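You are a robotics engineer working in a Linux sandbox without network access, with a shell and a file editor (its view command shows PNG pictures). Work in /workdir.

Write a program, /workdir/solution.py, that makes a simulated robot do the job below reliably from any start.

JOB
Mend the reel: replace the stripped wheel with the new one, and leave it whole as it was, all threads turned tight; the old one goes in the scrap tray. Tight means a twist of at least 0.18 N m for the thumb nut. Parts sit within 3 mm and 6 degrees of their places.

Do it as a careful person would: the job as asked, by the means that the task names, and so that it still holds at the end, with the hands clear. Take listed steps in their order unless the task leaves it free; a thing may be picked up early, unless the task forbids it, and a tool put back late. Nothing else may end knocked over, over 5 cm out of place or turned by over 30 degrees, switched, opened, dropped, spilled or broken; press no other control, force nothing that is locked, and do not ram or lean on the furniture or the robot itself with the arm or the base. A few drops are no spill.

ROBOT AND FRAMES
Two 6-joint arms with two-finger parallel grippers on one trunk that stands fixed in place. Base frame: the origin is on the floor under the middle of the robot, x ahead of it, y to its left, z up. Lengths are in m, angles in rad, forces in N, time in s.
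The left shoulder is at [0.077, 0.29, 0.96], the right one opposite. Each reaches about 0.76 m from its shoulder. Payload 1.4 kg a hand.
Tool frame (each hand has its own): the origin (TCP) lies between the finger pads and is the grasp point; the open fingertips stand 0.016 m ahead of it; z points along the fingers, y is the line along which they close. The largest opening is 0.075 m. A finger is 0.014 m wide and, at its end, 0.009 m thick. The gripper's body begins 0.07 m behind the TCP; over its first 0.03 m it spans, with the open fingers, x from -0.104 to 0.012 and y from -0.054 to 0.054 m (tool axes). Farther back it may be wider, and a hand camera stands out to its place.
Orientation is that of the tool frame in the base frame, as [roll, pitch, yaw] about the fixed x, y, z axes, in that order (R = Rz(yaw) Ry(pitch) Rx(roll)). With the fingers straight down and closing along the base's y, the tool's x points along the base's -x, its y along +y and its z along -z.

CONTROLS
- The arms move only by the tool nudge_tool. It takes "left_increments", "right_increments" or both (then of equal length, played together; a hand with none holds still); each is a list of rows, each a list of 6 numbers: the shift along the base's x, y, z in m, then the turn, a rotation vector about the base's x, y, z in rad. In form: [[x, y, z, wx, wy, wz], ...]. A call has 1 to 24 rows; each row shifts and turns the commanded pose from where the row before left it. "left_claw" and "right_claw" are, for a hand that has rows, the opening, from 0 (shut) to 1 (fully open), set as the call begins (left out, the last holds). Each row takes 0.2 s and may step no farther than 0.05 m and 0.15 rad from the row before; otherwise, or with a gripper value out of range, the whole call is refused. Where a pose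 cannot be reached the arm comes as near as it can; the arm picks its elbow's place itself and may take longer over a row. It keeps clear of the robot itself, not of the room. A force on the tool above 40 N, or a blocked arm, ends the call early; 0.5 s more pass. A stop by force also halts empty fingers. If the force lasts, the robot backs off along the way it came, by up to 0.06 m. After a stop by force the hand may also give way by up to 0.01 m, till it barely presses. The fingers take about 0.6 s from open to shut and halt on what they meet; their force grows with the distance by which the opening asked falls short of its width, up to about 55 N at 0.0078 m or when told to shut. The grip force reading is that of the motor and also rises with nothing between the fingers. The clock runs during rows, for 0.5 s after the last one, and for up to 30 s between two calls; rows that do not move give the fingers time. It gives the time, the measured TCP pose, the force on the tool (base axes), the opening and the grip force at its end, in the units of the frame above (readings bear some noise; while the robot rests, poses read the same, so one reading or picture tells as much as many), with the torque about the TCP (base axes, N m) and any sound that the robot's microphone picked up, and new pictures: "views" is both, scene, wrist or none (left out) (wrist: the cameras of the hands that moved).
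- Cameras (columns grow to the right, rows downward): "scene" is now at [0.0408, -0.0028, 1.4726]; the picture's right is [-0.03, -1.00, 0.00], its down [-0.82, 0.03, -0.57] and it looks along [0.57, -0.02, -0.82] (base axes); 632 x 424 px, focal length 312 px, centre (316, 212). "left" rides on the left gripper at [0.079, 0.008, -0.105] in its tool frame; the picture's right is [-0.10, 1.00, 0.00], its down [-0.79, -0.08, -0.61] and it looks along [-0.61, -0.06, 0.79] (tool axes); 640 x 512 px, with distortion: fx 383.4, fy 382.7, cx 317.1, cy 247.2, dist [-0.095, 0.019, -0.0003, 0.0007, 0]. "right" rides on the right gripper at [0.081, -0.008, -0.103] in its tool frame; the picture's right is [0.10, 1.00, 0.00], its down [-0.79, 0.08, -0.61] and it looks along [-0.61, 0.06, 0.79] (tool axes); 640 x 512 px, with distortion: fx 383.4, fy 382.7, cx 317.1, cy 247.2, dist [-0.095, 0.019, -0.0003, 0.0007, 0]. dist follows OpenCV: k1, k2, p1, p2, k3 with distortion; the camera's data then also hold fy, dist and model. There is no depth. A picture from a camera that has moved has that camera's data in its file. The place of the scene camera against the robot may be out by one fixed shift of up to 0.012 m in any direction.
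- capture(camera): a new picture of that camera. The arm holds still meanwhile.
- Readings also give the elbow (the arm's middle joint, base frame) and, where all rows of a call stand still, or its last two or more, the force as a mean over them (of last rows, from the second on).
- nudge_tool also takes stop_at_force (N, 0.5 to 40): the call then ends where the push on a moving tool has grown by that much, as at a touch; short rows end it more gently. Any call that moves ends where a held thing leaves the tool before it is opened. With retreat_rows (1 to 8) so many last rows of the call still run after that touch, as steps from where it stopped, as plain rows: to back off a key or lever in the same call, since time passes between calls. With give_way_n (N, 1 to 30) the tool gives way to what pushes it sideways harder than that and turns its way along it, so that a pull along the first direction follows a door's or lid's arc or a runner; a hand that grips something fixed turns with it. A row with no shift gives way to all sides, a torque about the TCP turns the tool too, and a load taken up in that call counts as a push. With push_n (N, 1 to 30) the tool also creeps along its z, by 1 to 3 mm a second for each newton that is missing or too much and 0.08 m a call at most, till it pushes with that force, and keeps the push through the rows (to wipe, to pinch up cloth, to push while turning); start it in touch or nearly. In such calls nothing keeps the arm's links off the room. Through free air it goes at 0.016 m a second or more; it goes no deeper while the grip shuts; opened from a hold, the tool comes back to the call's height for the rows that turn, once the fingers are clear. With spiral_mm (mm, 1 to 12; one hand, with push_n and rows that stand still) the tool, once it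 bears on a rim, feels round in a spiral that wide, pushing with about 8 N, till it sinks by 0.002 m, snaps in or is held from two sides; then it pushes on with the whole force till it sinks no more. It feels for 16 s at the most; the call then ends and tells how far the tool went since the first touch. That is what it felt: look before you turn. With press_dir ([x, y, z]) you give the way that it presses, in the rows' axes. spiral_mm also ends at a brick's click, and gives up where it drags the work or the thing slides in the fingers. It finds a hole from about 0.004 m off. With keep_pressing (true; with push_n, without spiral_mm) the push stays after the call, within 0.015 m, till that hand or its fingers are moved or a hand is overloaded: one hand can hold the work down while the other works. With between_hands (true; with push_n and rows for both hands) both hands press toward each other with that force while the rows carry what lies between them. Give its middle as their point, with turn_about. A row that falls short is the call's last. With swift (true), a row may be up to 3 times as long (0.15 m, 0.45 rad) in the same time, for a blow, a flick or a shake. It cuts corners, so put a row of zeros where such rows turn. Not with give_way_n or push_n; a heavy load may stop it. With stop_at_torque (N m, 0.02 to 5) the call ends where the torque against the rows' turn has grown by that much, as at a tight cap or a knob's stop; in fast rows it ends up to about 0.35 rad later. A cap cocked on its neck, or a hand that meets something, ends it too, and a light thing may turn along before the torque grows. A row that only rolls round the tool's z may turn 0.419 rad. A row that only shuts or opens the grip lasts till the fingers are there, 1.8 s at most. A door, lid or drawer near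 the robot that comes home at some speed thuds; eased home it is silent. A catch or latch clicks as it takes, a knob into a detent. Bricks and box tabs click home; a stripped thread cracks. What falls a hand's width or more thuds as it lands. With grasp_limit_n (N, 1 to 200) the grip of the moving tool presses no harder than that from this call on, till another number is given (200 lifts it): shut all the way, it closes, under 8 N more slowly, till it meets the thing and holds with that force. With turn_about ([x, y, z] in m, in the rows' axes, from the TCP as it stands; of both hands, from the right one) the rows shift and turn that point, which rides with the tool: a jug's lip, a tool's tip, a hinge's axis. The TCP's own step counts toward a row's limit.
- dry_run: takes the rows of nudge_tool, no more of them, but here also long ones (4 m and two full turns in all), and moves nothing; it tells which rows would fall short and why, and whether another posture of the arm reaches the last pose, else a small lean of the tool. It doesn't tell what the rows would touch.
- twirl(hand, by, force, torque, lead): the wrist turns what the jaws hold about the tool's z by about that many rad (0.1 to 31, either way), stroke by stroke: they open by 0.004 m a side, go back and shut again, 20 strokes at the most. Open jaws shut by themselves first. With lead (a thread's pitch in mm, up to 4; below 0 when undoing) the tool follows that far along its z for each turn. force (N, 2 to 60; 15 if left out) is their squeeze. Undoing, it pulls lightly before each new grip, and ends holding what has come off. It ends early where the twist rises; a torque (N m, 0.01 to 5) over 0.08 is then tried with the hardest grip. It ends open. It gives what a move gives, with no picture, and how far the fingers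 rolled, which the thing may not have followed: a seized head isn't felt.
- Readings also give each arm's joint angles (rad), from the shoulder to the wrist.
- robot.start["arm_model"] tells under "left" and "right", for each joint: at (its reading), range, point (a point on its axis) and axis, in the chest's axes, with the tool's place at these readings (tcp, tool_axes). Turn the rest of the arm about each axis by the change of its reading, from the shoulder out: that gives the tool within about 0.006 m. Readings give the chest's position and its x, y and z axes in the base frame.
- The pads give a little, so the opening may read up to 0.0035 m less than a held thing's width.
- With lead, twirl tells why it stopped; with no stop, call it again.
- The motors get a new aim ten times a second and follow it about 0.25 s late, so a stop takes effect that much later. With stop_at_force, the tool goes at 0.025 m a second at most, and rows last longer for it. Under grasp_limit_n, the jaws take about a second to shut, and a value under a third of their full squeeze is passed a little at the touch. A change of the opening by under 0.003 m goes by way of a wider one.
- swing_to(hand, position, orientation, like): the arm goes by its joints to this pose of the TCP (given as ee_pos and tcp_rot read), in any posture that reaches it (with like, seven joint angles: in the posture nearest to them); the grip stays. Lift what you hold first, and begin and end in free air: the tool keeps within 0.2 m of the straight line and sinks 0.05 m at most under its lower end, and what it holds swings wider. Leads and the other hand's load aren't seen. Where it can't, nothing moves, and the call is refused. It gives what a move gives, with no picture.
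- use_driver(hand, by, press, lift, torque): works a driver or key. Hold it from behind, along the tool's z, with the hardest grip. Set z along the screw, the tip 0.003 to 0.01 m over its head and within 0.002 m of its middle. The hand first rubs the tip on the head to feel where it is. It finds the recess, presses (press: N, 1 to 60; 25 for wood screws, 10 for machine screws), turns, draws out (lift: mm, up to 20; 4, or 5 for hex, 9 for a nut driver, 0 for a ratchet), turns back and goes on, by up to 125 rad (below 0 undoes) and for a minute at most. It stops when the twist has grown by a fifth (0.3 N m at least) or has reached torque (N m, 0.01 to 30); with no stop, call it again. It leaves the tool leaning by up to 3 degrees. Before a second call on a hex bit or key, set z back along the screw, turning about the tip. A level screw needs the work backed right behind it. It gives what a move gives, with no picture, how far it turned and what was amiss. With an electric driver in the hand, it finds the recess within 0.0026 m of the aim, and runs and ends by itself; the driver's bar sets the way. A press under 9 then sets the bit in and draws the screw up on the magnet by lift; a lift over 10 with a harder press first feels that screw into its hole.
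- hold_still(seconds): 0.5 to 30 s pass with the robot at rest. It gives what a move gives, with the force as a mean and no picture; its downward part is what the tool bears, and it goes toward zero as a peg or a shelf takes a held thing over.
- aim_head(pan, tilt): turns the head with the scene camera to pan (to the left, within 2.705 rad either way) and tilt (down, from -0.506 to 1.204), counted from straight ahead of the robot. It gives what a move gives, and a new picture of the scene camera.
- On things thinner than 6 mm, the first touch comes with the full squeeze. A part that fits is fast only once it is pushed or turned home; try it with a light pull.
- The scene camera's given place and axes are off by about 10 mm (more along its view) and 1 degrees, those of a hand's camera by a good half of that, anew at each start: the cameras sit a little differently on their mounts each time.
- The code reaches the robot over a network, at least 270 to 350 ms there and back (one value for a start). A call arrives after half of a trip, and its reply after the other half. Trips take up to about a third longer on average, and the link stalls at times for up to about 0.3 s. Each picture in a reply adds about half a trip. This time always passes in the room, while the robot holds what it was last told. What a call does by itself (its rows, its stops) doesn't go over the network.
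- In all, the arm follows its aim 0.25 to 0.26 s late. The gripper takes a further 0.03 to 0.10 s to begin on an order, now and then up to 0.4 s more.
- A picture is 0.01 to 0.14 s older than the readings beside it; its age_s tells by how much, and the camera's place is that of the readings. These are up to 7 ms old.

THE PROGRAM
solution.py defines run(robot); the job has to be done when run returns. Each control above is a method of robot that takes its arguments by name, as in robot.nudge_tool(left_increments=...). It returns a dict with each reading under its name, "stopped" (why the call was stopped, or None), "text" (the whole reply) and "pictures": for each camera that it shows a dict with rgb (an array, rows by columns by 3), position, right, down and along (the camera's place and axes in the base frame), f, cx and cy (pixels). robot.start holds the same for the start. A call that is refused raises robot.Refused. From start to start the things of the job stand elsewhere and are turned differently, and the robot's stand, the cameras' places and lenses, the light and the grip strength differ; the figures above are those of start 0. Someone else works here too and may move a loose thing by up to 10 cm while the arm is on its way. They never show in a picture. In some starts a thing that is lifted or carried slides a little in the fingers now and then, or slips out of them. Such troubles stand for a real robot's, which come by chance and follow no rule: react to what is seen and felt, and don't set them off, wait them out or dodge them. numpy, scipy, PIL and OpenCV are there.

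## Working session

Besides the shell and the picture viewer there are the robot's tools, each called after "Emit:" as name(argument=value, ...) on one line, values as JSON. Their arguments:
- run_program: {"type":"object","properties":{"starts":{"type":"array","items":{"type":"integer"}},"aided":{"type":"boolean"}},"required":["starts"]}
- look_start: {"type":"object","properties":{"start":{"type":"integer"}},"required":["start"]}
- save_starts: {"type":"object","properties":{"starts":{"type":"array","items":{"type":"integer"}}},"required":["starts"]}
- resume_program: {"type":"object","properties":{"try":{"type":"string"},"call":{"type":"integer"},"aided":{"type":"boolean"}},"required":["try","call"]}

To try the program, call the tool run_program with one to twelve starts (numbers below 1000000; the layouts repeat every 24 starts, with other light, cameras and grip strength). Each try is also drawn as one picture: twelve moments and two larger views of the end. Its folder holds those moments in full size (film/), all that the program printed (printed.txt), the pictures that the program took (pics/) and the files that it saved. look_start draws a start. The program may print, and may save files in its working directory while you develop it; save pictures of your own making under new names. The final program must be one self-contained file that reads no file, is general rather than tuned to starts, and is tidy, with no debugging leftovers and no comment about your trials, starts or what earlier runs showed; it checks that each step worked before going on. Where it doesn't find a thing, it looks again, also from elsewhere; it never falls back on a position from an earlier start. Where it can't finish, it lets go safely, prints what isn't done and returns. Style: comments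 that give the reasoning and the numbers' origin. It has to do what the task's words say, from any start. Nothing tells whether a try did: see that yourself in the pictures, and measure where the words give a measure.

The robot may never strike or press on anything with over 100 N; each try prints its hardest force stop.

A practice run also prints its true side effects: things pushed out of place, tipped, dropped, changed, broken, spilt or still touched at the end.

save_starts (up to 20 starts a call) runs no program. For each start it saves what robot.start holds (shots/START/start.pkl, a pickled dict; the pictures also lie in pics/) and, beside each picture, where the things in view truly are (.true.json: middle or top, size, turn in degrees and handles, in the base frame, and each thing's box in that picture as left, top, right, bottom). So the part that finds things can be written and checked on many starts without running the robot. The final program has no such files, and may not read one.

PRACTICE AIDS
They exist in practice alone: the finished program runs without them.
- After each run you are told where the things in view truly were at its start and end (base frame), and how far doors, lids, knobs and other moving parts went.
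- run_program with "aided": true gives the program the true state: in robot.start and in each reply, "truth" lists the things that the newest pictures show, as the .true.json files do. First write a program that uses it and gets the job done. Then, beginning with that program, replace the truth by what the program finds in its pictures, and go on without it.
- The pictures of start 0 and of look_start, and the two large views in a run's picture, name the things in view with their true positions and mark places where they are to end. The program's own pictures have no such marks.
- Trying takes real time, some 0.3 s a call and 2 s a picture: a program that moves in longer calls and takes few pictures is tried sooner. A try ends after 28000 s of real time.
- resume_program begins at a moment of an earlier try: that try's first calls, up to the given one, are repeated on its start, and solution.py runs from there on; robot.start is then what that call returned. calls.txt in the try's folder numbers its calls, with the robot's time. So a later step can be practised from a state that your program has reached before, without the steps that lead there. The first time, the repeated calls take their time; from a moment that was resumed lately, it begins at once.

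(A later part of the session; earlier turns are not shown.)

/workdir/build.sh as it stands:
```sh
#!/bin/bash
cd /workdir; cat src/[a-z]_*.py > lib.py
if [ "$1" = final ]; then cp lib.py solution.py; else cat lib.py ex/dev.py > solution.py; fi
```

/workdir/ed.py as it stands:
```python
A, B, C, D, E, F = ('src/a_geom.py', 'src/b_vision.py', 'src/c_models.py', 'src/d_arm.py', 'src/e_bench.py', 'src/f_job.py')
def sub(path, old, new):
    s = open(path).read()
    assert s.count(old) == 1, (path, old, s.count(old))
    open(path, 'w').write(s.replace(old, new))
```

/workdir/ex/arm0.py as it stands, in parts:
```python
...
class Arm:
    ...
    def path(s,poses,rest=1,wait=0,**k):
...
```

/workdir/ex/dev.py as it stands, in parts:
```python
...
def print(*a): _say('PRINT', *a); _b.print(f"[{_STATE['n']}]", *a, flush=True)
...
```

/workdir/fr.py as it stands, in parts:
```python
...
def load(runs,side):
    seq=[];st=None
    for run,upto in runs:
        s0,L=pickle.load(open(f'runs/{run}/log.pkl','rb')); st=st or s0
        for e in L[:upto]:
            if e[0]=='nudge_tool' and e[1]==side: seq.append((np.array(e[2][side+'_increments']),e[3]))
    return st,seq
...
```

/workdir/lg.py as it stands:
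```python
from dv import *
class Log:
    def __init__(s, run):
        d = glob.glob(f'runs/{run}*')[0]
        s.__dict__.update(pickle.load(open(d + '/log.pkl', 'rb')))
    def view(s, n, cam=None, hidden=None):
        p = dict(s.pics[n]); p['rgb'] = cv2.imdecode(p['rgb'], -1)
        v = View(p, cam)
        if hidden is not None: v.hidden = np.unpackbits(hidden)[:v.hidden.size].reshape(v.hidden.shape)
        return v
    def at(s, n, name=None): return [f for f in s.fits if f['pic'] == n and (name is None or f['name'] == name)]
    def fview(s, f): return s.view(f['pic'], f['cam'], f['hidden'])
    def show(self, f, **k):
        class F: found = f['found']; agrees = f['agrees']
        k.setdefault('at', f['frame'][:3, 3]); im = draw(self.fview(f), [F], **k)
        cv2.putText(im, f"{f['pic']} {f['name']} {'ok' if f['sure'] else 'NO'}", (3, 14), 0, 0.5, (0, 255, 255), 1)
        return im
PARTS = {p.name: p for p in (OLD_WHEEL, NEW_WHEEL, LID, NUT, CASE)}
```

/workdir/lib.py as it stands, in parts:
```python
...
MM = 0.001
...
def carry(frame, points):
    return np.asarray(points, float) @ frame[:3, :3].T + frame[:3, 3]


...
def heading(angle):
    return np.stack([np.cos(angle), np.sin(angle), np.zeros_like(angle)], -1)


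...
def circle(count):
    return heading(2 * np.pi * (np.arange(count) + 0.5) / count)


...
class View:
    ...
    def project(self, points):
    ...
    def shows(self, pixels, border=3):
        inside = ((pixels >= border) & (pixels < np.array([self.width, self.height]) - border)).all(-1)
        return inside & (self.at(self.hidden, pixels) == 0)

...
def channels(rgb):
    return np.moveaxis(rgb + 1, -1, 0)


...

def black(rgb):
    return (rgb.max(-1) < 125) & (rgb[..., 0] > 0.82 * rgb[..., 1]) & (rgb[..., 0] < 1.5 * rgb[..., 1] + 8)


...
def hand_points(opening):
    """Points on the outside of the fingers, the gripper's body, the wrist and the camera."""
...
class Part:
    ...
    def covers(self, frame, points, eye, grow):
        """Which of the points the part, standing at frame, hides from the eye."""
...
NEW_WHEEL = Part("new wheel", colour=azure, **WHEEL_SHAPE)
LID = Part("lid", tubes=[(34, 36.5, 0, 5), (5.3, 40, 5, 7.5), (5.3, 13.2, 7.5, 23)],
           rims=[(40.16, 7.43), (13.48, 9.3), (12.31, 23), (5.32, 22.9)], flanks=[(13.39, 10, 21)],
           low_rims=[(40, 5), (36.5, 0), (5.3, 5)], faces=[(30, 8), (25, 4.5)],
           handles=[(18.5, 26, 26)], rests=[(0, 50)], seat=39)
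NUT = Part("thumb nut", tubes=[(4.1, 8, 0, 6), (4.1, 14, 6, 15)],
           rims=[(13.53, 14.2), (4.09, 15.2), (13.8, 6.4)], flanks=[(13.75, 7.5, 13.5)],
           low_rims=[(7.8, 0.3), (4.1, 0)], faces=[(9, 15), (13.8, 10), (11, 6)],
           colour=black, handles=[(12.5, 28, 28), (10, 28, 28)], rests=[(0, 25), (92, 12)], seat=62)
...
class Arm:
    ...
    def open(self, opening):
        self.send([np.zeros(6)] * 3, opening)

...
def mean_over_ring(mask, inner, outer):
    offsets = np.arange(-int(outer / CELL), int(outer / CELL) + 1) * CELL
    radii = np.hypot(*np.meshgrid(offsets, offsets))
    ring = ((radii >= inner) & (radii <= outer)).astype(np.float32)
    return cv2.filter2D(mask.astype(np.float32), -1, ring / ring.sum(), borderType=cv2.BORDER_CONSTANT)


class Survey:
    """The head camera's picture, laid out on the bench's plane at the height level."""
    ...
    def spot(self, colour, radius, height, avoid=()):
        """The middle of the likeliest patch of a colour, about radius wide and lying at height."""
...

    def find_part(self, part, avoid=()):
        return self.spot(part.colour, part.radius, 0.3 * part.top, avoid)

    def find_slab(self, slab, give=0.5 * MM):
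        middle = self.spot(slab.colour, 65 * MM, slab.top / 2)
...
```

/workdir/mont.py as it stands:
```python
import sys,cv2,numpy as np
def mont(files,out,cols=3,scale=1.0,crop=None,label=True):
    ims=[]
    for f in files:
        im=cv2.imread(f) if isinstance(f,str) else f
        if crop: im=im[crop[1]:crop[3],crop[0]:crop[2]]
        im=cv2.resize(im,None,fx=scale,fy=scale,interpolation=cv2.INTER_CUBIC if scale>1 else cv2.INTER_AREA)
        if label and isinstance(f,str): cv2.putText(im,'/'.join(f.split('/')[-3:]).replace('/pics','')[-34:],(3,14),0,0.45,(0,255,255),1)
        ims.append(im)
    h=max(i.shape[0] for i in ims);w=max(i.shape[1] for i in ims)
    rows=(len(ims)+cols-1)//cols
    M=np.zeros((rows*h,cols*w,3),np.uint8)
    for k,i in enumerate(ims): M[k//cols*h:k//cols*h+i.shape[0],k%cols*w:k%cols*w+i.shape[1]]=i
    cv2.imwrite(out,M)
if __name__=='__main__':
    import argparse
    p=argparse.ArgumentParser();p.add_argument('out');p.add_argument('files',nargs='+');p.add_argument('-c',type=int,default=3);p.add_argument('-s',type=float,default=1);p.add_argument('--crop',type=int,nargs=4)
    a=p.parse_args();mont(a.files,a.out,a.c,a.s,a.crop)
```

```bash
cd /workdir; for d in runs/029_*; do echo "${d#runs/}: $(grep -E "BIAS|coax ->|held up" $d/log.txt | sed -E 's/^\[[^]]*\] *//; s/\[.*//; s/PRINT The //; s/ above its seat.*//' | tr '\n' ';')"; done; awk -F'[][ ]+' '$2>=268 && $2<=330' runs/029_start1040/log.txt | grep -v "plate ok" | cut -c1-200
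```

```text
029_start1010: BIAS drag new wheel ;coax -> -0.001;BIAS drag lid ;coax -> -0.001;
029_start1040: BIAS drag new wheel ;BIAS top lid ;coax -> 0.032;lid is held up 32 mm;
029_start1041: BIAS top new wheel ;BIAS drag lid ;
029_start1042: BIAS drag new wheel ;BIAS drag lid ;
029_start1043: BIAS drag new wheel ;BIAS drag lid ;
029_start1044: BIAS drag new wheel ;BIAS drag lid ;coax -> -0.000;thumb nut is held up 5 mm;thumb nut is held up 6 mm;
029_start1045: BIAS top new wheel ;BIAS drag lid ;
029_start1046: BIAS drag new wheel ;BIAS drag lid ;thumb nut is held up 5 mm;thumb nut is held up 5 mm;
029_start1047: BIAS drag new wheel ;BIAS drag lid ;
029_start1048: BIAS drag new wheel ;BIAS drag lid ;
029_start1049: BIAS drag new wheel ;BIAS top lid ;thumb nut is held up 4 mm;
029_start1050: BIAS drag new wheel ;BIAS top lid ;thumb nut is held up 6 mm;thumb nut is held up 5 mm;
[ 270  615.5]       mv r  7 by[ 0.    0.   22.88] err[0.26 0.28 0.65] [ 0.1  -0.13  0.07] w42.1 tw0.04 
[ 271  618.1]       mv r  7 by[-0.26 -0.28 22.23] err[ 0.58 -0.05  0.22] [ 0.14 -0.12  0.05] w42.1 tw-0.03 
[ 272  618.1]     fit lid            ok  n107 sh0.84 st0.6 at[ 1.55 -1.03 38.99] tilt[ 0.   -0.02] d[ 0.89 -0.04 -0.01]  T[ 391. -171.  790.] y-87 t0
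[ 272  618.1]     fit lid            ok  n103 sh0.81 st0.3 at[ 1.6  -0.99 38.89] tilt[ 0.02 -0.15] d[ 0.05  0.03 -0.11]  T[ 391. -171.  790.] y-87 t0
[ 272  618.1] move thumb nut
[ 272  618.1] look_over_bench
[ 273  623.8]       mv r 15 by[-160.94 -208.77  144.6 ] err[0.13 1.28 1.95] [-0.2  -0.42  0.09] w42.1 tw-0.01 
[ 274  625.2] route thumb nut [461.  17. 741.] False
[ 274  625.2] PRINT Trouble: no hand can bring the thumb nut to its place.
[ 274  625.2] TRUTH {'reel case': ([402.0, -170.0, 785.0], 0), 'new wheel': ([391.0, -171.0, 770.0], 0), 'reel lid': ([391.0, -171.0, 790.0], 0), 'thumb nut': ([381.0, -43.0, 747.0], 0), 'scrap tray':
[ 274  625.2] TRUTH {'reel case': ([402.0, -170.0, 785.0], 0), 'new wheel': ([391.0, -171.0, 770.0], 0), 'reel lid': ([391.0, -171.0, 790.0], 0), 'thumb nut': ([381.0, -43.0, 747.0], 0), 'scrap tray':
[ 274  625.2] back_off
[ 274  625.2] track_down
[ 274  625.2] look_over_bench 0
[ 275  627.2]     tray n64 sh1.00 d[-5.29 -0.92  0.02]
[ 275  627.2] locate thumb nut [461.  33. 741.]
[ 275  627.2] look_at [461.  33. 771.] 0.130 0
[ 276  633.2]       mv l 18 by[ 191.47 -333.04  -91.27] err[-1.42 -0.68  3.47] [ 0.02 -0.16  0.3 ] w75.0 tw0.08 
[ 278  634.7]   look_at -> View
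[ 278  634.7]     round thumb nut ['n39 sh0.51 t12 [ 66.77 192.89  57.87]', 'n37 sh0.48 t41 [ 72.56 198.23  55.09]'] T[381. -43. 747.] y-40 t0
[ 278  634.7] look_at [475.  22. 799.] 0.090 -0.700
[ 279  648.9]       mv l 10 by[ 30.54  -7.83 -17.15] err[ 1.25  0.47 -0.14] [ 0.01 -0.44  0.33] w75.0 tw0.02 
[ 281  650.3]   look_at -> View
[ 281  650.3]     round thumb nut ['n53 sh0.47 t54 [ -9.18 128.46   9.33]'] T[381. -43. 747.] y-40 t0
[ 281  650.3] look_at [475.  22. 799.] 0.090 0.700
[ 282  666.5]       mv l 16 by[-13.02 -18.38   0.55] err[ 2.   -0.35 -1.79] [ 0.02 -0.21 -0.53] w75.0 tw-0.06 
[ 284  667.9]   look_at -> View
[ 284  667.9]     round thumb nut ['n52 sh0.68 t64 [ 39.56 178.32  33.67]', 'n37 sh0.49 t73 [ 85.64 163.09   7.05]'] T[381. -43. 747.] y-40 t0
[ 284  667.9]     through thumb nut [20.  0.  0.] t12 az20 [ 67.07 192.4   57.3 ] T[381. -43. 747.] y-40 t0
[ 284  667.9]     through thumb nut [21. 23. 16.] t13 az-154 [100.58 178.01   6.71] T[381. -43. 747.] y-40 t0
[ 284  667.9]     through thumb nut [17.  0.  0.] t17 az-99 [ 72.14 200.51  58.23] T[381. -43. 747.] y-40 t0
[ 284  667.9]     through thumb nut [21.  0.  0.] t40 az142 [ 73.11 198.    54.48] T[381. -43. 747.] y-40 t0
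[ 284  667.9]     through thumb nut [0. 0. 0.] t54 az-93 [ -9.18 128.46   9.33] T[381. -43. 747.] y-40 t0
[ 284  667.9]     through thumb nut [ 0.  0. 31.] t65 az5 [ 39.74 178.25  33.25] T[381. -43. 747.] y-40 t0
[ 284  667.9]     through thumb nut [0. 0. 0.] t73 az43 [ 85.64 163.09   7.05] T[381. -43. 747.] y-40 t0
[ 284  667.9]   locate -> (Fit, View)
[ 284  667.9] salvage thumb nut Fit
[ 285  692.4]       mv l 20 by[-209.46  359.69  105.02] err[-1.19 -0.25  2.13] [ 0.36 -0.79 -0.12] w75.0 tw0.03 
[ 286  698.3]       mv r 21 by[ 238.79  374.87 -143.21] err[ 1.83 -0.91 -0.61] [-0.03 -0.04 -0.14] w42.1 tw-0.04 
[ 287  700.6]       mv r  6 by[ -1.83   0.91 -39.39] err[ 0.8  -0.3   3.48] [ 0.33 -0.45 -0.05] w42.1 tw-0.01 
[ 288  700.6]     through thumb nut [0.] t13 az-154 [100.58 178.01   6.71] T[381. -43. 747.] y-40 t0
[ 290  706.0]       mv r  6 by[  9.52   5.9  -33.6 ] err[ 1.04 -0.48 -1.01] [ 0.   -0.28 -0.11] w44.1 tw-0.02 
[ 291  706.0]     through thumb nut [0.] t13 az-154 [100.58 178.01   6.71] T[381. -43. 747.] y-40 t0
[ 292  708.7]       mv r  3 by[  3.51   3.11 -15.16] err[-0.04 -0.05  1.39] [ 0.1  -0.18 -0.13] w44.1 tw-0.05 
[ 293  708.7]     through thumb nut [0.] t13 az-154 [100.58 178.01   6.71] T[381. -43. 747.] y-40 t0
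[ 294  711.6]       mv r  4 by[ 2.18  1.29 -9.  ] err[2.66 2.12 8.85] [ 0.37 -0.67 -0.02] w44.1 tw-0.06 contact
[ 295  714.3] PRINT Trouble: the fingers closed to 22 mm, not on the thumb nut.
[ 295  714.3] TRUTH {'reel case': ([402.0, -170.0, 785.0], 0), 'new wheel': ([391.0, -171.0, 770.0], 0), 'reel lid': ([391.0, -171.0, 790.0], 0), 'thumb nut': ([381.0, -43.0, 747.0], 0), 'scrap tray':
[ 296  714.3] TRUTH {'reel case': ([402.0, -170.0, 785.0], 0), 'new wheel': ([391.0, -171.0, 770.0], 0), 'reel lid': ([391.0, -171.0, 790.0], 0), 'thumb nut': ([381.0, -43.0, 747.0], 0), 'scrap tray':
[ 296  714.3] back_off
[ 299  719.5]       mv r  4 by[0.   0.   9.36] err[-0.17  0.23 -1.98] [-0.05  0.24  0.05] w44.6 tw0.01 
[ 300  721.4]       mv r  4 by[ 0.17 -0.23 11.34] err[-0.4  -0.3  -1.55] [-0.06  0.1   0.02] w44.6 tw0.02 
[ 301  723.4]       mv r  4 by[ 0.4   0.3  10.91] err[-0.91 -0.62 -2.18] [-0.11  0.17  0.06] w44.6 tw0.02 
[ 302  725.3]       mv r  4 by[ 0.91  0.62 11.53] err[-0.92 -0.61 -2.09] [-0.15  0.22  0.06] w44.6 tw0.03 
[ 302  725.3] track_down
[ 302  725.3] look_over_bench 0
[ 303  731.7]       mv r 23 by[-258.7  -389.15  193.54] err[-0.74  1.46  2.96] [-0.31 -0.68 -0.04] w44.6 tw-0.07 
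[ 304  733.1]     tray n64 sh1.00 d[-4.76 -0.4   0.02]
[ 304  733.1] locate thumb nut [461.  17. 741.]
[ 304  733.1] look_at [461.  17. 771.] 0.130 0
[ 305  739.2]       mv l 19 by[ 192.77 -349.18  -93.68] err[1.91 0.47 1.96] [0.2  0.01 0.13] w75.0 tw0.04 
[ 307  740.8]   look_at -> View
[ 307  740.8]     round thumb nut ['n37 sh0.49 t14 [104.63 184.08  12.35]', 'n37 sh0.49 t117 [ -9.34 129.89  10.02]'] T[381. -43. 747.] y-40 t0
[ 307  740.8] look_at [513.  13. 753.] 0.090 -0.700
[ 308  755.1]       mv l 10 by[ 56.44  22.17 -66.86] err[ 0.65 -0.19  2.57] [ 0.39 -0.07  0.05] w75.0 tw0.03 
[ 310  756.6]   look_at -> View
[ 310  756.6]     round thumb nut [] T[381. -43. 747.] y-40 t0
[ 310  756.6] look_at [513.  13. 753.] 0.090 0.700
[ 311  772.1]       mv l 16 by[-29.4  -47.63  -2.6 ] err[-0.74 -0.39  0.24] [-0.7  -0.34 -0.15] w75.0 tw-0.04 
[ 313  773.6]   look_at -> View
[ 313  773.6]     round thumb nut ['n47 sh0.65 t126 [ 31.89 197.07  48.01]', 'n45 sh0.59 t57 [ 51.2  213.14  10.04]'] T[381. -43. 747.] y-40 t0
[ 313  773.6]     through thumb nut [0. 0. 0.] t14 az-126 [104.63 184.08  12.35] T[381. -43. 747.] y-40 t0
[ 313  773.6]     through thumb nut [0. 0. 0.] t117 az125 [ -9.34 129.89  10.02] T[381. -43. 747.] y-40 t0
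[ 313  773.6]     through thumb nut [18.  0.  0.] t117 az125 [-11.27 138.57  27.22] T[381. -43. 747.] y-40 t0
[ 313  773.6]     through thumb nut [17.  0.  0.] t18 az-82 [ 78.11 201.56  58.13] T[381. -43. 747.] y-40 t0
[ 313  773.6]     through thumb nut [ 0.  0. 36.] t126 az-180 [ 33.91 193.01  45.22] T[381. -43. 747.] y-40 t0
[ 313  773.6]     through thumb nut [ 0.  0. 49.] t126 az-180 [ 37.28 201.99  40.39] T[381. -43. 747.] y-40 t0
[ 313  773.6]     through thumb nut [ 0.  0. 21.] t56 az4 [ 51.15 211.76  10.  ] T[381. -43. 747.] y-40 t0
[ 313  773.6]     through thumb nut [0. 0. 0.] t128 az-180 [ 44.71 168.12  25.03] T[381. -43. 747.] y-40 t0
[ 313  773.6] locate thumb nut [399. -42. 741.]
[ 313  773.6] look_at [399. -42. 771.] 0.130 0
[ 314  795.7]       mv l 21 by[-220.31  372.79  156.11] err[-0.67  1.66 -3.15] [ 0.16  0.26 -0.27] w75.0 tw0.04 
[ 315  800.6]       mv r 17 by[130.06 321.96 -94.51] err[0.96 0.47 0.79] [-0.07  0.04 -0.09] w44.6 tw-0.01 
[ 317  802.3]   look_at -> View
[ 317  802.3]     round thumb nut ['n61 sh0.80 t7 [ -9.87 128.11   7.39]', 'n45 sh0.47 t87 [-11.07 123.9    7.98]'] T[381. -43. 747.] y-40 t0
[ 317  802.3] look_at [398. -43. 748.] 0.090 -0.700
[ 318  816.1]       mv r  9 by[  0.21  14.14 -62.68] err[-0.27 -0.77 -2.03] [-0.08  0.29  0.42] w74.8 tw0.03 
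[ 320  817.6]   look_at -> View
[ 320  817.6]     round thumb nut ['n67 sh0.88 t3 [ -8.38 127.38   7.38]', 'n52 sh0.51 t177 [ -8.26 127.57  11.93]'] T[381. -43. 747.] y-40 t0
[ 320  817.6] look_at [398. -43. 748.] 0.090 0.700
[ 321  834.2]       mv r 16 by[ 14.04 -17.32   2.63] err[ 0.84 -2.23 -1.69] [-0.03  0.03  0.12] w74.8 tw-0.05 
[ 323  835.7]   look_at -> View
[ 323  835.7]     round thumb nut ['n58 sh0.76 t1 [ -9.72 127.12   9.23]', 'n51 sh0.50 t168 [ -8.94 127.74  12.7 ]'] T[381. -43. 747.] y-40 t0
[ 323  835.7]     through thumb nut [52. 56. 41.] t1 az-100 [ -9.69 127.45   8.67] T[381. -43. 747.] y-40 t0
[ 323  835.7]     through thumb nut [51. 47. 41.] t0 az-57 [ -9.72 127.34   8.8 ] T[381. -43. 747.] y-40 t0
[ 323  835.7]     through thumb nut [22. 24.  0.] t89 az63 [-13.07 122.92  12.31] T[381. -43. 747.] y-40 t0
[ 323  835.7]     through thumb nut [0. 0. 0.] t158 az-143 [ -4.37 131.64   6.03] T[381. -43. 747.] y-40 t0
[ 323  835.7]     through thumb nut [38. 59. 43.] t1 az-148 [ -9.62 127.4    8.71] T[381. -43. 747.] y-40 t0
[ 323  835.7]     through thumb nut [34. 61. 43.] t1 az-136 [ -9.64 127.35   8.82] T[381. -43. 747.] y-40 t0
[ 323  835.7]     through thumb nut [ 0. 30.  0.] t177 az-104 [ -8.81 127.52  12.92] T[381. -43. 747.] y-40 t0
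[ 323  835.7]     through thumb nut [ 0. 23.  0.] t81 az7 [-12.34 126.89   7.23] T[381. -43. 747.] y-40 t0
[ 323  835.7]     through thumb nut [36. 61. 43.] t1 az-134 [ -9.63 127.4    8.75] T[381. -43. 747.] y-40 t0
[ 323  835.7]     through thumb nut [36. 61. 44.] t1 az-145 [ -9.63 127.33   8.83] T[381. -43. 747.] y-40 t0
[ 323  835.7]     through thumb nut [ 0. 21. 29.] t174 az-170 [ -8.94 127.99  12.82] T[381. -43. 747.] y-40 t0
[ 323  835.7]     through thumb nut [ 0.  0. 22.] t171 az-137 [ -9.03 129.08  10.21] T[381. -43. 747.] y-40 t0
[ 323  835.7]   locate -> (Fit, View)
[ 323  835.7] route thumb nut [398. -43. 741.] False
[ 323  835.7]   route -> (right, 0.262, 0.649, partial)
[ 323  835.7] move thumb nut
[ 323  835.7] look_over_bench
[ 324  861.8]       mv r 19 by[-145.04 -318.3   155.23] err[ 0.87  1.12 -0.4 ] [ 0.18  0.61 -0.78] w74.8 tw0.03 
[ 325  863.2] route thumb nut [398. -43. 741.] False
[ 325  863.2]   route -> (right, 0.262, 0.649, partial)
[ 325  863.2] take_from_bench right thumb nut [398. -43. 741.] 0.649 0.262
[ 326  869.0]       mv r 19 by[ 145.47  334.3  -196.86] err[-0.76 -2.2   1.44] [ 0.14 -0.19 -0.05] w74.8 tw-0.02 
[ 328  871.1]     fit thumb nut      ok  n64 sh0.84 st0.8 at[ -9.39 127.83   0.12] tilt[-0.29 -0.06] d[0.29 0.3  0.12]  T[381. -43. 747.] y-40 t0
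[ 329  874.0]       mv r  4 by[  0.88   2.21 -20.86] err[-0.07  0.02  1.46] [ 0.26 -0.3   0.12] w55.0 tw-0.04 
[ 330  874.0]     fit thumb nut      ok  n60 sh0.79 st1.4 at[ -9.49 127.98   0.22] tilt[-0.75 -0.16] d[-0.1   0.15  0.22]  T[381. -43. 747.] y-40 t0
```

```bash
cd /workdir; cat dv.py | head -40; cat t26.py | head -40; cat > t32.py <<'EOF'
from lg import *
L = Log('029_start1040')
ims = [cv2.imdecode(L.pics[n]['rgb'], -1) for n in (274, 281, 284, 293)]
a = cv2.resize(ims[0][60:316, 160:480], (640, 512), interpolation=cv2.INTER_CUBIC)
im = np.vstack([np.hstack([a, ims[1]]), np.hstack(ims[2:])])
cv2.imwrite('tmp.png', im[..., ::-1])
EOF
python t32.py
```

```text
from lib import *
import pickle,glob,json,time
from mont import mont
np.set_printoptions(precision=2,suppress=True,linewidth=200)
def rpose(r,h): return pose(Rotation.from_euler('xyz',r[h+'_tcp_rot']).as_matrix(),r[h+'_ee_pos'])
def draw(view,fits=(),curves=(),s=2,at=None,half=110,gamma=1,mask=False):
    rgb=255*(view.rgb/255)**gamma
    if mask: rgb=rgb*(1-0.4*view.hidden[...,None])
    im=cv2.resize(rgb.clip(0,255).astype(np.uint8),None,fx=s,fy=s,interpolation=cv2.INTER_CUBIC)
    P=lambda u:tuple(int(round(k)) for k in np.clip((u+0.5)*s-0.5,-1e4,1e4))
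    for f in fits:
        if f is None: continue
        for u,a in zip(f.found,f.agrees): cv2.circle(im,P(u),1,(0,255,0) if a else (255,0,255),-1)
    for C in curves:
        for u in view.project(C): cv2.circle(im,P(u),1,(255,255,0),-1)
    if at is not None:
        u=view.project(at).astype(int).clip(0,[view.width,view.height]); h=half
        im=np.pad(im,((h*s,h*s),(h*s,h*s),(0,0)))[u[1]*s:(u[1]+2*h)*s,u[0]*s:(u[0]+2*h)*s]
    im=im[...,::-1].copy()
    return cv2.rotate(im,cv2.ROTATE_180) if view.width==640 and view.height==512 else im
def ring(r,z,n=40,c=(0,0)): return r*heading(np.linspace(0,2*np.pi,n,endpoint=False))+[*c,z]
def truth_of(n):
    T={}
    for f in glob.glob(f'shots/{n}/pics/*.true.json'):
        for t in json.load(open(f))['things']:
            if 'centre' in t: T[t['name']]=t
    return T
import time, itertools, sys
from lg import *
def scene(run,n):
    L=Log(run)
    class R: start=L.start; Refused=KeyError
    job=Job(R); f=[f for f in L.fits if f['name']=='lost' and f['pic']==n][0]; job.jig=f['jig']
    m=[p for p in sorted(L.pics) if L.log[p-1][0]=='aim_head' and p<n][-1]
    p=dict(L.pics[m]); p['rgb']=cv2.imdecode(p['rgb'],-1)
    job.survey=Survey(p,job.jig[2,3]); job.tray=job.survey.find_slab(TRAY)
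    job.stack={CASE:job.jig.copy()}
    for side,*a in L.fixes[:60]: job.arms[int(side>0)].misreading.learn(*a)
    return L,job,f
def plan(job,part,fr):
    t=time.process_time(); out='NONE'; k=0
    for arm,handle,tool,lean in itertools.islice(job.odd_grips(part,fr),30):
        g=job.odd_setting(arm,part,inverse(tool)@fr,lean); k+=1
        if g is not None:
            e=g@inverse(tool)@fr
            out=f"{arm.side} h{handle} yaw{wrapped(facing(tool))/DEG:.0f} lean{np.arcsin(tool[:3,2]@heading(facing(tool)))/DEG:.0f} -> {lean/DEG:.0f} yaw{wrapped(facing(g))/DEG:.0f} tilt {tilt_of(e)/DEG:.0f} az {bearing(e[:3,2])/DEG:.0f} at {g[:2,3]}"; break
    print(part.name,fr[:3,3]*1000,f'tilt {tilt_of(fr)/DEG:.0f} az {bearing(fr[:3,2])/DEG:.0f}',out,k,f'{time.process_time()-t:.1f}s',flush=True)
if __name__=='__main__':
    for run,n in [('026_start1003',310),('026_start1003',307),('026_start1003',188),('026_start1003',691),('026_start1008',276),('026_start1014',216)]:
        L,job,f=scene(run,n); plan(job,PARTS[f['part']],f['frame'])
```

View /workdir/tmp.png

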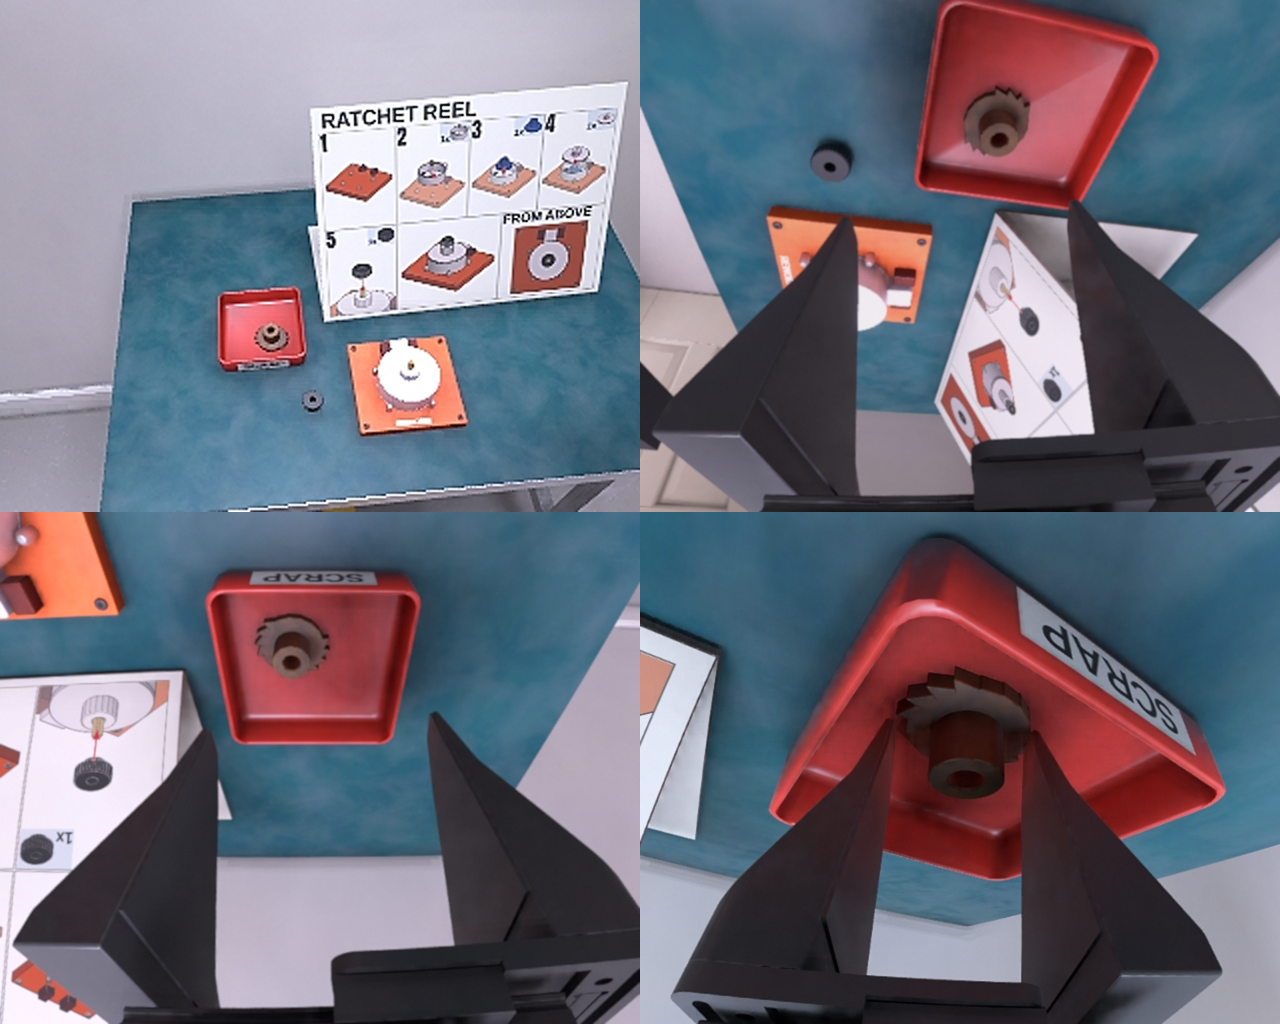

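```bash
cd /workdir; cat > t32.py <<'EOF'
from lg import *
L = Log('029_start1040')
p = dict(L.pics[274]); p['rgb'] = cv2.imdecode(p['rgb'], -1)
jig = [f for f in L.fits if 'jig' in f][0]['jig']
s = Survey(p, jig[2, 3])
print(s.find_part(NUT, [(jig[:3,3], 0.06)]))
u = s.view.project(np.array([0.398, -0.043, 0.748])).astype(int)
print(u); print(p['rgb'][u[1]-4:u[1]+5, u[0]-5:u[0]+6].reshape(9, -1))
m = black(s.rgb)
im = np.hstack([s.rgb, s.rgb * (1 - m[..., None]) + m[..., None] * [255, 255, 0], s.free[..., None] * [255, 255, 255]][0:1]).astype(np.uint8)
crop = lambda a: cv2.resize(a[70:160, 190:280].astype(np.uint8), None, fx=5, fy=5, interpolation=cv2.INTER_NEAREST)
cv2.imwrite('tmp.png', np.hstack([crop(s.rgb), crop(s.rgb * (1 - m[..., None]) + m[..., None] * [255, 255, 0]), crop(s.free[..., None] * [255, 255, 255])])[..., ::-1])
EOF
python t32.py
```

```text
[ 0.39 -0.55  0.74]
[315 260]
[[ 95 127 152  90 118 142  81 102 125  85  98 120 120 128 150 122 128 148 123 129 149 122 129 149 114 124 145 109 126 147  97 123 146]
 [ 96 126 151  81 103 126 118 130 152 123 129 149 125 127 147 133 134 153 135 137 155 128 130 149 119 124 143 117 126 146  89 107 129]
 [ 97 126 151  90 107 130 123 130 151 121 124 144 138 140 158  76  78  93  38  40  54 134 137 152 130 132 150 121 125 145 118 130 151]
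 [ 94 123 147  79  94 116 125 130 151 126 128 148 127 129 146   0   0   0   0   0   0   0   0   4 144 146 164 122 124 144 124 132 154]
 [ 94 124 148  90 105 127 129 134 154 126 128 148 146 148 166   0   0   3  49  55  70  33  37  54 139 140 160 126 127 148 129 136 158]
 [ 95 127 151  31  47  68 133 138 157 126 128 147 129 132 151 143 148 166 144 150 168 138 142 161 127 128 148 128 129 150 117 125 146]
 [ 92 126 151  99 119 139 112 119 137 140 142 159 130 133 151 125 129 148 124 128 147 126 128 148 133 134 153 148 151 169  45  55  74]
 [ 86 124 150 100 126 148  44  57  74  61  67  81 139 144 159 150 154 171 147 150 168 151 155 172 120 123 140  15  21  37  84  98 117]
 [ 83 123 150  89 122 146  59  81 100  63  77  91   0   3  16  22  30  43  68  74  89  14  22  36   0   9  23  42  56  72  74  96 115]]
```

View /workdir/tmp.png

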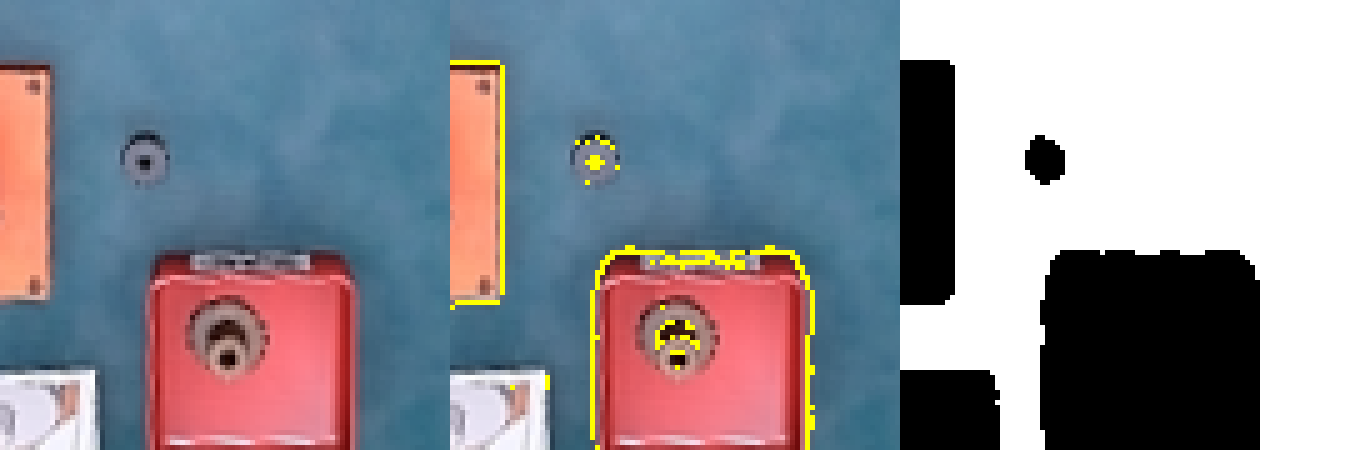

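```bash
cd /workdir; cat > t33.py <<'EOF'
# collect head pictures with truth
from lg import *
import os
out = []
for d in sorted(glob.glob('runs/0*_start*')):
    if d[5:8] < '014' or not os.path.exists(d + '/log.pkl'): continue
    try: L = Log(d[5:] if not glob.glob(d + '?*') else d[5:] + '/../' + d[5:])
    except Exception as e: print(d, e); continue
    jig = [f for f in L.fits if 'jig' in f]
    if not jig: continue
    for n, (name, k, r) in enumerate(L.log, 1):
        if name == 'aim_head' and n in L.pics and r.get('truth'):
            out.append(dict(run=d[5:], n=n, pic=L.pics[n], jig=jig[0]['jig'], truth={t['name']: t for t in r['truth'] if 'centre' in t}, k=k))
print(len(out)); pickle.dump(out, open('heads.pkl', 'wb'))
EOF
sed -i "s#d = glob.glob(f'runs/{run}\*')\[0\]#d = f'runs/{run}' if glob.glob(f'runs/{run}') else glob.glob(f'runs/{run}*')[0]#" lg.py; sed -i "s#L = Log(d\[5:\] if.*#L = Log(d[5:])#" t33.py; time python t33.py; ls -la heads.pkl
```

```text
runs/014_start0 dictionary update sequence element #0 has length 25; 2 is required
runs/014_start11 dictionary update sequence element #0 has length 25; 2 is required
runs/014_start12 dictionary update sequence element #0 has length 25; 2 is required
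runs/014_start15 dictionary update sequence element #0 has length 25; 2 is required
runs/014_start17 dictionary update sequence element #0 has length 25; 2 is required
runs/014_start2 dictionary update sequence element #0 has length 25; 2 is required
runs/014_start20 dictionary update sequence element #0 has length 25; 2 is required
runs/014_start21 dictionary update sequence element #0 has length 25; 2 is required
runs/014_start4 dictionary update sequence element #0 has length 25; 2 is required
runs/014_start7 dictionary update sequence element #0 has length 25; 2 is required
runs/014_start8 dictionary update sequence element #0 has length 25; 2 is required
runs/014_start9 dictionary update sequence element #0 has length 25; 2 is required
933
-rw-r--r-- 1 agent agent 319329476 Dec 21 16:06 heads.pkl
real	0m8.017s
user	0m4.219s
sys	0m2.827s
```

```bash
cd /workdir; cat > t34.py <<'EOF'
# nut, wheel, lid on the bench in head pictures: their colours against the bench
from lg import *
H = pickle.load(open('heads.pkl', 'rb'))
rows = []; tiles = []; seen = set()
for h in H:
    t = h['truth'].get('thumb nut')
    if not t or t['centre'][2] > 0.756 or t['tilt'] > 5: continue
    key = h['run'][4:]
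    if key in seen: continue
    seen.add(key)
    p = dict(h['pic']); p['rgb'] = cv2.imdecode(p['rgb'], -1)
    s = Survey(p, h['jig'][2, 3])
    case = h['truth'].get('reel case')
    # shift of my frame against the truth, from the case
    yaw = np.radians(case['yaw'] + 90); post = np.array(case['centre']) - 0.011 * heading(np.float64(yaw))
    place = np.array(t['centre']) + np.r_[(h['jig'][:3, 3] - post)[:2], 0]; place[2] = h['jig'][2, 3] + 0.015
    px = s.view.project(place + 0.008 * circle(12)); c = s.view.at(s.view.rgb, px)
    bench = np.median(s.rgb[s.free], 0); near = np.median(s.view.at(s.view.rgb, s.view.project(place + 0.025 * circle(24))), 0)
    got = s.find_part(NUT, [(h['jig'][:3, 3], 0.06)])
    err = None if got is None else np.linalg.norm((got - place)[:2]) * 1000
    rows.append((np.median(c, 0).max(), key, np.median(c, 0), bench, near, err))
    u = s.view.project(place).astype(int); tile = np.pad(p['rgb'], ((16, 16), (16, 16), (0, 0)))[u[1]:u[1] + 32, u[0]:u[0] + 32]
    tiles.append(cv2.resize(tile, None, fx=3, fy=3, interpolation=cv2.INTER_NEAREST))
for r in sorted(rows, key=lambda r: r[0])[::4] + sorted(rows, key=lambda r: r[0])[-8:]: print(r[1], r[2], r[3], r[4], None if r[5] is None else round(r[5], 1))
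tiles = [tiles[i] for i in np.argsort([r[0] for r in rows])]
tiles += [tiles[0] * 0] * (-len(tiles) % 12)
cv2.imwrite('tmp.png', np.vstack([np.hstack(tiles[i:i + 12]) for i in range(0, len(tiles), 12)])[..., ::-1])
print(len(rows))
EOF
time python t34.py
```

```text
start1016 [66.5 58.5 54.5] [47.58 68.57 66.6 ] [47.5 69.5 67. ] 5.9
start10 [74.5 69.  71. ] [56.16 85.5  91.19] [57.5 89.5 95. ] 6.5
start1049 [80.  76.5 79.5] [59.44 93.18 99.92] [ 59.5  94.5 100. ] 6.9
start1022 [84.  73.5 71. ] [57.47 82.83 82.1 ] [65.5 88.5 87.5] 5.5
start1007 [68.5 79.5 90. ] [ 60.    98.24 108.53] [ 70.  108.5 121. ] 10.6
start1032 [92.  83.  85.5] [ 64.83  98.99 105.35] [ 75.   99.5 107. ] 5.8
start1008 [94.  91.5 91.5] [ 68.88 104.41 107.17] [ 79. 109. 113.] 7.3
start1010 [93. 90. 95.] [ 62.57 100.57 110.  ] [ 73.5 106.  116. ] 3.7
start0 [97.5 94.  99. ] [ 71.55 110.61 119.74] [ 82.5 111.5 122. ] 4.8
start1025 [ 97.   94.5 104. ] [ 55.03  88.6  101.27] [ 70.5  99.5 114.5] 6.4
start1023 [107.5 106.  108.5] [62.75 92.25 97.27] [ 87.5 107.  111. ] 5.1
start1024 [110.  103.5 109. ] [ 60.59  93.38 102.94] [ 80.5 106.  116. ] 5.3
start17 [110.  106.5 113.5] [ 57.67  93.1  103.24] [ 75.  100.5 111.5] 3.9
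start5 [116.5 112.  119.5] [56.94 87.42 98.3 ] [ 79. 102. 115.] 6.4
start19 [119. 118. 124.] [ 65.41 104.83 115.52] [ 79.5 109.  120.5] 6.7
start23 [124. 123. 128.] [ 64.6  100.16 109.42] [ 90.5 118.5 129. ] 6.4
start1045 [131.5 125.  133. ] [ 67.99 104.94 117.55] [ 95. 123. 137.] 513.2
start23 [124. 123. 128.] [ 64.6  100.16 109.42] [ 90.5 118.5 129. ] 6.4
start1042 [115.  117.  128.5] [ 70.38 111.25 126.45] [ 95.  126.5 142. ] 4.8
start11 [114.5 116.  129. ] [ 64.58 104.44 121.95] [ 80. 112. 130.] 4.3
start4 [132.  124.  126.5] [ 75.33 113.41 120.22] [ 98.  127.  132.5] 5.5
start1045 [131.5 125.  133. ] [ 67.99 104.94 117.55] [ 95. 123. 137.] 513.2
start1021 [139.5 130.  134. ] [ 71.07 104.96 112.56] [100.5 124.  132.5] 6.9
start1040 [126.5 129.  149. ] [ 67.21 109.73 132.3 ] [ 91.5 127.  152.5] 502.3
start1014 [144.  142.5 154.5] [ 79.84 127.25 144.29] [102. 143. 162.] 3.8
68
real	0m8.276s
user	0m8.226s
sys	0m0.372s
```

View /workdir/tmp.png

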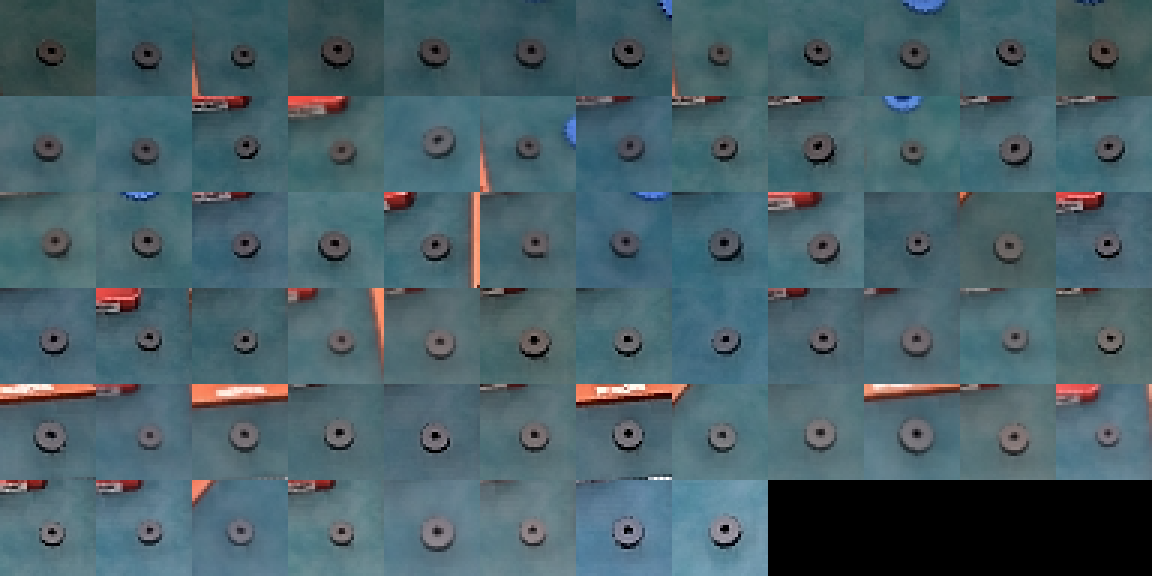

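```bash
cd /workdir; cat > t35.py <<'EOF'
# tint of the parts in hand pictures, for fits with a strong outline
from lg import *
import os, collections
res = collections.defaultdict(list)
for d in sorted(glob.glob('runs/02[479]_start*')):
    L = Log(d[5:]); per = collections.defaultdict(list)
    for i, f in enumerate(L.fits):
        if f['name'] not in PARTS or 'others' not in f: continue
        part = PARTS[f['name']]
        if f['agrees'].sum() < 30 and not f['sure']: continue
        if f['name'] == 'case' and i % 3: continue
        p = L.pics[f['pic']]; v = L.fview(f)
        skin = carry(f['frame'], part.skin)
        for q, place in [(part, f['frame']), *[(PARTS[n], x) for n, x in f['others']]]:
            skin = skin[~q.covers(place, skin, v.eye, -0.8 * MM)]
        px = v.project(skin); px = px[v.shows(px)]
        if not len(px): continue
        c = v.at(v.rgb, px)
        per[f['name']].append((part.colour(c).mean(), int(f['agrees'].sum()), f['sure'], f['pic'], np.median(c, 0), np.percentile(c.max(1), 90)))
    for k, r in per.items():
        w = min(r, key=lambda x: x[0]); res[k].append((w[0], d[5:], w, max(x[5] for x in r)))
for k, r in res.items():
    print(k, 'brightest', np.sort([x[3] for x in r])[-5:])
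    for x in sorted(r, key=lambda x: x[0])[:7]: print('   ', x[1], f'{x[0]:.2f}', *x[2][1:])
EOF
time python t35.py
```

```text
lid brightest [255. 255. 255. 255. 255.]
    029_start1041 0.54 141 True 226 [160.  149.5 156.5] 217.7
    027_start1019 0.56 122 True 221 [146.  131.5 131. ] 163.5
    027_start1018 0.58 83 True 362 [137. 127. 138.] 179.0
    027_start1022 0.58 122 True 226 [146. 130. 126.] 187.59999
    029_start1047 0.58 79 True 338 [155. 133. 138.] 187.0
    027_start1020 0.58 133 True 221 [159.5 148.5 163.5] 215.99998
    029_start1045 0.60 80 True 307 [154.5 138.5 150.5] 208.0
thumb nut brightest [ 92.2  93.4  96.4 102.8 106. ]
    024_start20 0.65 54 True 322 [34. 31. 30.] 37.0
    029_start1042 0.65 55 True 263 [28. 25. 25.] 34.0
    029_start1050 0.66 65 True 259 [35. 33. 37.] 40.3
    024_start1002 0.68 65 True 254 [35. 32. 33.] 37.399998
    024_start22 0.68 55 True 276 [36. 32. 34.] 38.0
    027_start1015 0.68 63 True 256 [29. 25. 24.] 40.0
    027_start1017 0.68 61 True 263 [36. 33. 33.] 41.399998
case brightest [255. 255. 255. 255. 255.]
    024_start22 0.92 79 True 187 [194.5 182.5 196.5] 215.7
    029_start1047 0.92 35 True 226 [210. 186. 191.] 215.4
    024_start1001 0.93 38 True 132 [247.5 227.5 238.5] 255.0
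    027_start1021 0.93 37 True 246 [227.5 216.  225. ] 234.4
    029_start1044 0.93 39 True 139 [248.5 219.  227. ] 255.0
    029_start1048 0.94 49 True 211 [252.  242.5 245. ] 253.0
    024_start1002 0.96 94 True 209 [229.5 217.5 227. ] 243.7
stripped wheel brightest [114.  122.5 125.5 128.5 130. ]
    027_start1019 0.37 47 True 161 [23. 13.  8.] 73.6
    029_start1044 0.48 65 True 170 [26.5 14.5  9. ] 48.100002
    029_start1040 0.50 59 True 145 [46.5 38.  36.5] 56.0
    029_start1042 0.50 51 True 162 [22.  13.5  9.5] 51.7
    024_start16 0.54 40 True 159 [28. 18. 12.] 51.0
    024_start21 0.59 45 True 161 [27. 17. 10.] 64.7
    029_start1047 0.59 50 True 160 [51.  28.5 17. ] 88.7
new wheel brightest [157.2 157.6 163.  163.4 171.8]
    024_start1001 0.36 76 True 191 [43.5 45.  58. ] 83.0
    027_start1025 0.39 76 True 199 [46. 48. 71.] 107.0
    029_start1049 0.39 70 True 183 [46. 44. 59.] 84.0
    029_start1010 0.42 75 True 195 [57. 54. 68.] 85.399994
    024_start18 0.43 71 True 191 [36.5 34.  56.5] 71.7
    029_start1043 0.44 71 True 201 [58. 61. 83.] 97.0
    024_start20 0.45 73 True 207 [47.5 48.  67. ] 84.4
real	0m51.434s
user	0m49.133s
sys	0m2.275s
```

```bash
cd /workdir; cat > t36.py <<'EOF'
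from ed import *
sub(E, '''    def find_part(self, part, avoid=()):
        return self.spot(part.colour, part.radius, 0.3 * part.top, avoid)
''', '''    def find_part(self, part, avoid=()):
        # Seen from the head, the nut's top may shine as brightly as the bench round it.
        return self.spot(grey if part is NUT else part.colour, part.radius, 0.3 * part.top, avoid)
''')
sub(B, '''def black(rgb):
    return (rgb.max(-1) < 125) & (rgb[..., 0] > 0.82 * rgb[..., 1]) & (rgb[..., 0] < 1.5 * rgb[..., 1] + 8)
''', '''def grey(rgb):
    red, green, blue = channels(rgb)
    return (rgb.max(-1) < 190) & (red > 0.88 * green) & (red < 1.2 * green + 8) & (blue < 1.3 * green + 8)


def black(rgb):
    red, green, _ = channels(rgb)
    return (rgb.max(-1) < 125) & (red > 0.82 * green) & (red < 1.5 * green + 8)
''')
EOF
python t36.py; sh build.sh
sed -i "s/truth={t\['name'\]: t for t in r\['truth'\] if 'centre' in t}, k=k)/truth={t['name']: t for t in r['truth'] if 'centre' in t}, k=k, hands=[(rpose(r, s), r[s + '_width']) for s in ('left', 'right')])/" t33.py; python t33.py | tail -1
cat > t37.py <<'EOF'
# margins of the head camera's part finder
from lg import *
import lib, collections
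H = pickle.load(open('heads.pkl', 'rb'))
def scores(s, colour, radius, avoid):
    patch = colour(s.rgb) & s.bench
    for place, reach in avoid: patch &= np.linalg.norm((s.places - place)[..., :2], axis=-1) > reach
    filled = mean_over_ring(patch, 0, 0.85 * radius)
    apart = mean_over_ring(s.free, 1.4 * radius + 10 * MM, 1.4 * radius + 22 * MM)
    alone = 1 - mean_over_ring(patch, 1.4 * radius + 10 * MM, 1.4 * radius + 22 * MM)
    return (filled > 0.3) * filled * alone * (0.3 + apart) * np.where(s.leaflet, 0.3, 1)
res = collections.defaultdict(list); count = collections.Counter()
for h in H[::-1]:
    s = None
    for part, name in ((NUT, 'thumb nut'), (LID, 'reel lid'), (NEW_WHEEL, 'new wheel')):
        t = h['truth'].get(name)
        if not t or t['centre'][2] > 0.757 or t['tilt'] > 5 or 'reel case' not in h['truth']: continue
        if part is NUT and h['truth'].get('reel lid', t)['centre'][2] < 0.78: continue
        key = (h['run'][4:], name); count[key] += 1
        if count[key] > 1: continue
        if s is None:
            p = dict(h['pic']); p['rgb'] = cv2.imdecode(p['rgb'], -1)
            s = Survey(p, h['jig'][2, 3], [carry(f, hand_points(w)) for f, w in h['hands']])
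        case = h['truth']['reel case']; yaw = np.radians(case['yaw'] + 90); post = np.array(case['centre']) - 0.011 * heading(np.float64(yaw))
        place = np.array(t['centre']) + np.r_[(h['jig'][:3, 3] - post)[:2], 0]
        near = np.linalg.norm((s.places - place)[..., :2], axis=-1) < part.radius + 0.025
        for label, colour in ([('black', black), ('grey', grey)] if part is NUT else [(name, part.colour)]):
            sc = scores(s, colour, part.radius, [(h['jig'][:3, 3], 0.06)])
            far = np.where(near, 0, sc)
            res[label].append((sc[near].max(), far.max(), h['run'], h['n'], s.places[np.unravel_index(far.argmax(), far.shape)][:2] * 1000))
for k, r in res.items():
    print(k, len(r))
    for x in sorted(r, key=lambda x: x[0] - x[1])[:6]: print(f'   {x[0]:.2f} {x[1]:.2f}', *x[2:])
EOF
time python t37.py
```

```text
933
black 68
   0.00 0.25 029_start1040 325 [463.  17.]
   0.83 0.89 026_start1011 350 [ 361. -115.]
   0.89 0.83 027_start1021 260 [442.  26.]
   0.40 0.31 026_start1014 152 [538. 113.]
   0.91 0.80 029_start1047 243 [ 325. -211.]
   0.72 0.46 029_start1045 239 [433.  23.]
grey 68
   1.27 0.82 027_start1022 250 [373. -40.]
   0.98 0.51 026_start1011 350 [535.  32.]
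   0.99 0.49 024_start1001 249 [ 691. -358.]
   1.10 0.49 021_start6 276 [544. 119.]
   1.10 0.48 024_start19 244 [481.  59.]
   1.30 0.66 029_start1047 243 [268. -25.]
reel lid 68
   1.29 0.69 027_start1021 229 [289.  -7.]
   1.12 0.30 018_start5 271 [ 559. -472.]
   1.17 0.32 029_start1010 218 [ 727. -151.]
   1.17 0.30 028_start1032 509 [ 709. -265.]
   1.18 0.30 021_start0 303 [ 700. -292.]
   1.17 0.28 024_start9 216 [ 724. -301.]
new wheel 68
   0.72 0.00 029_start1041 179 [ 100. -700.]
   0.76 0.00 029_start1044 184 [ 100. -700.]
   0.83 0.00 024_start9 174 [ 100. -700.]
   0.85 0.00 027_start1017 172 [ 100. -700.]
   0.92 0.00 027_start1020 175 [ 100. -700.]
   0.92 0.00 021_start12 186 [ 100. -700.]
real	0m29.654s
user	0m27.997s
sys	0m2.345s
```

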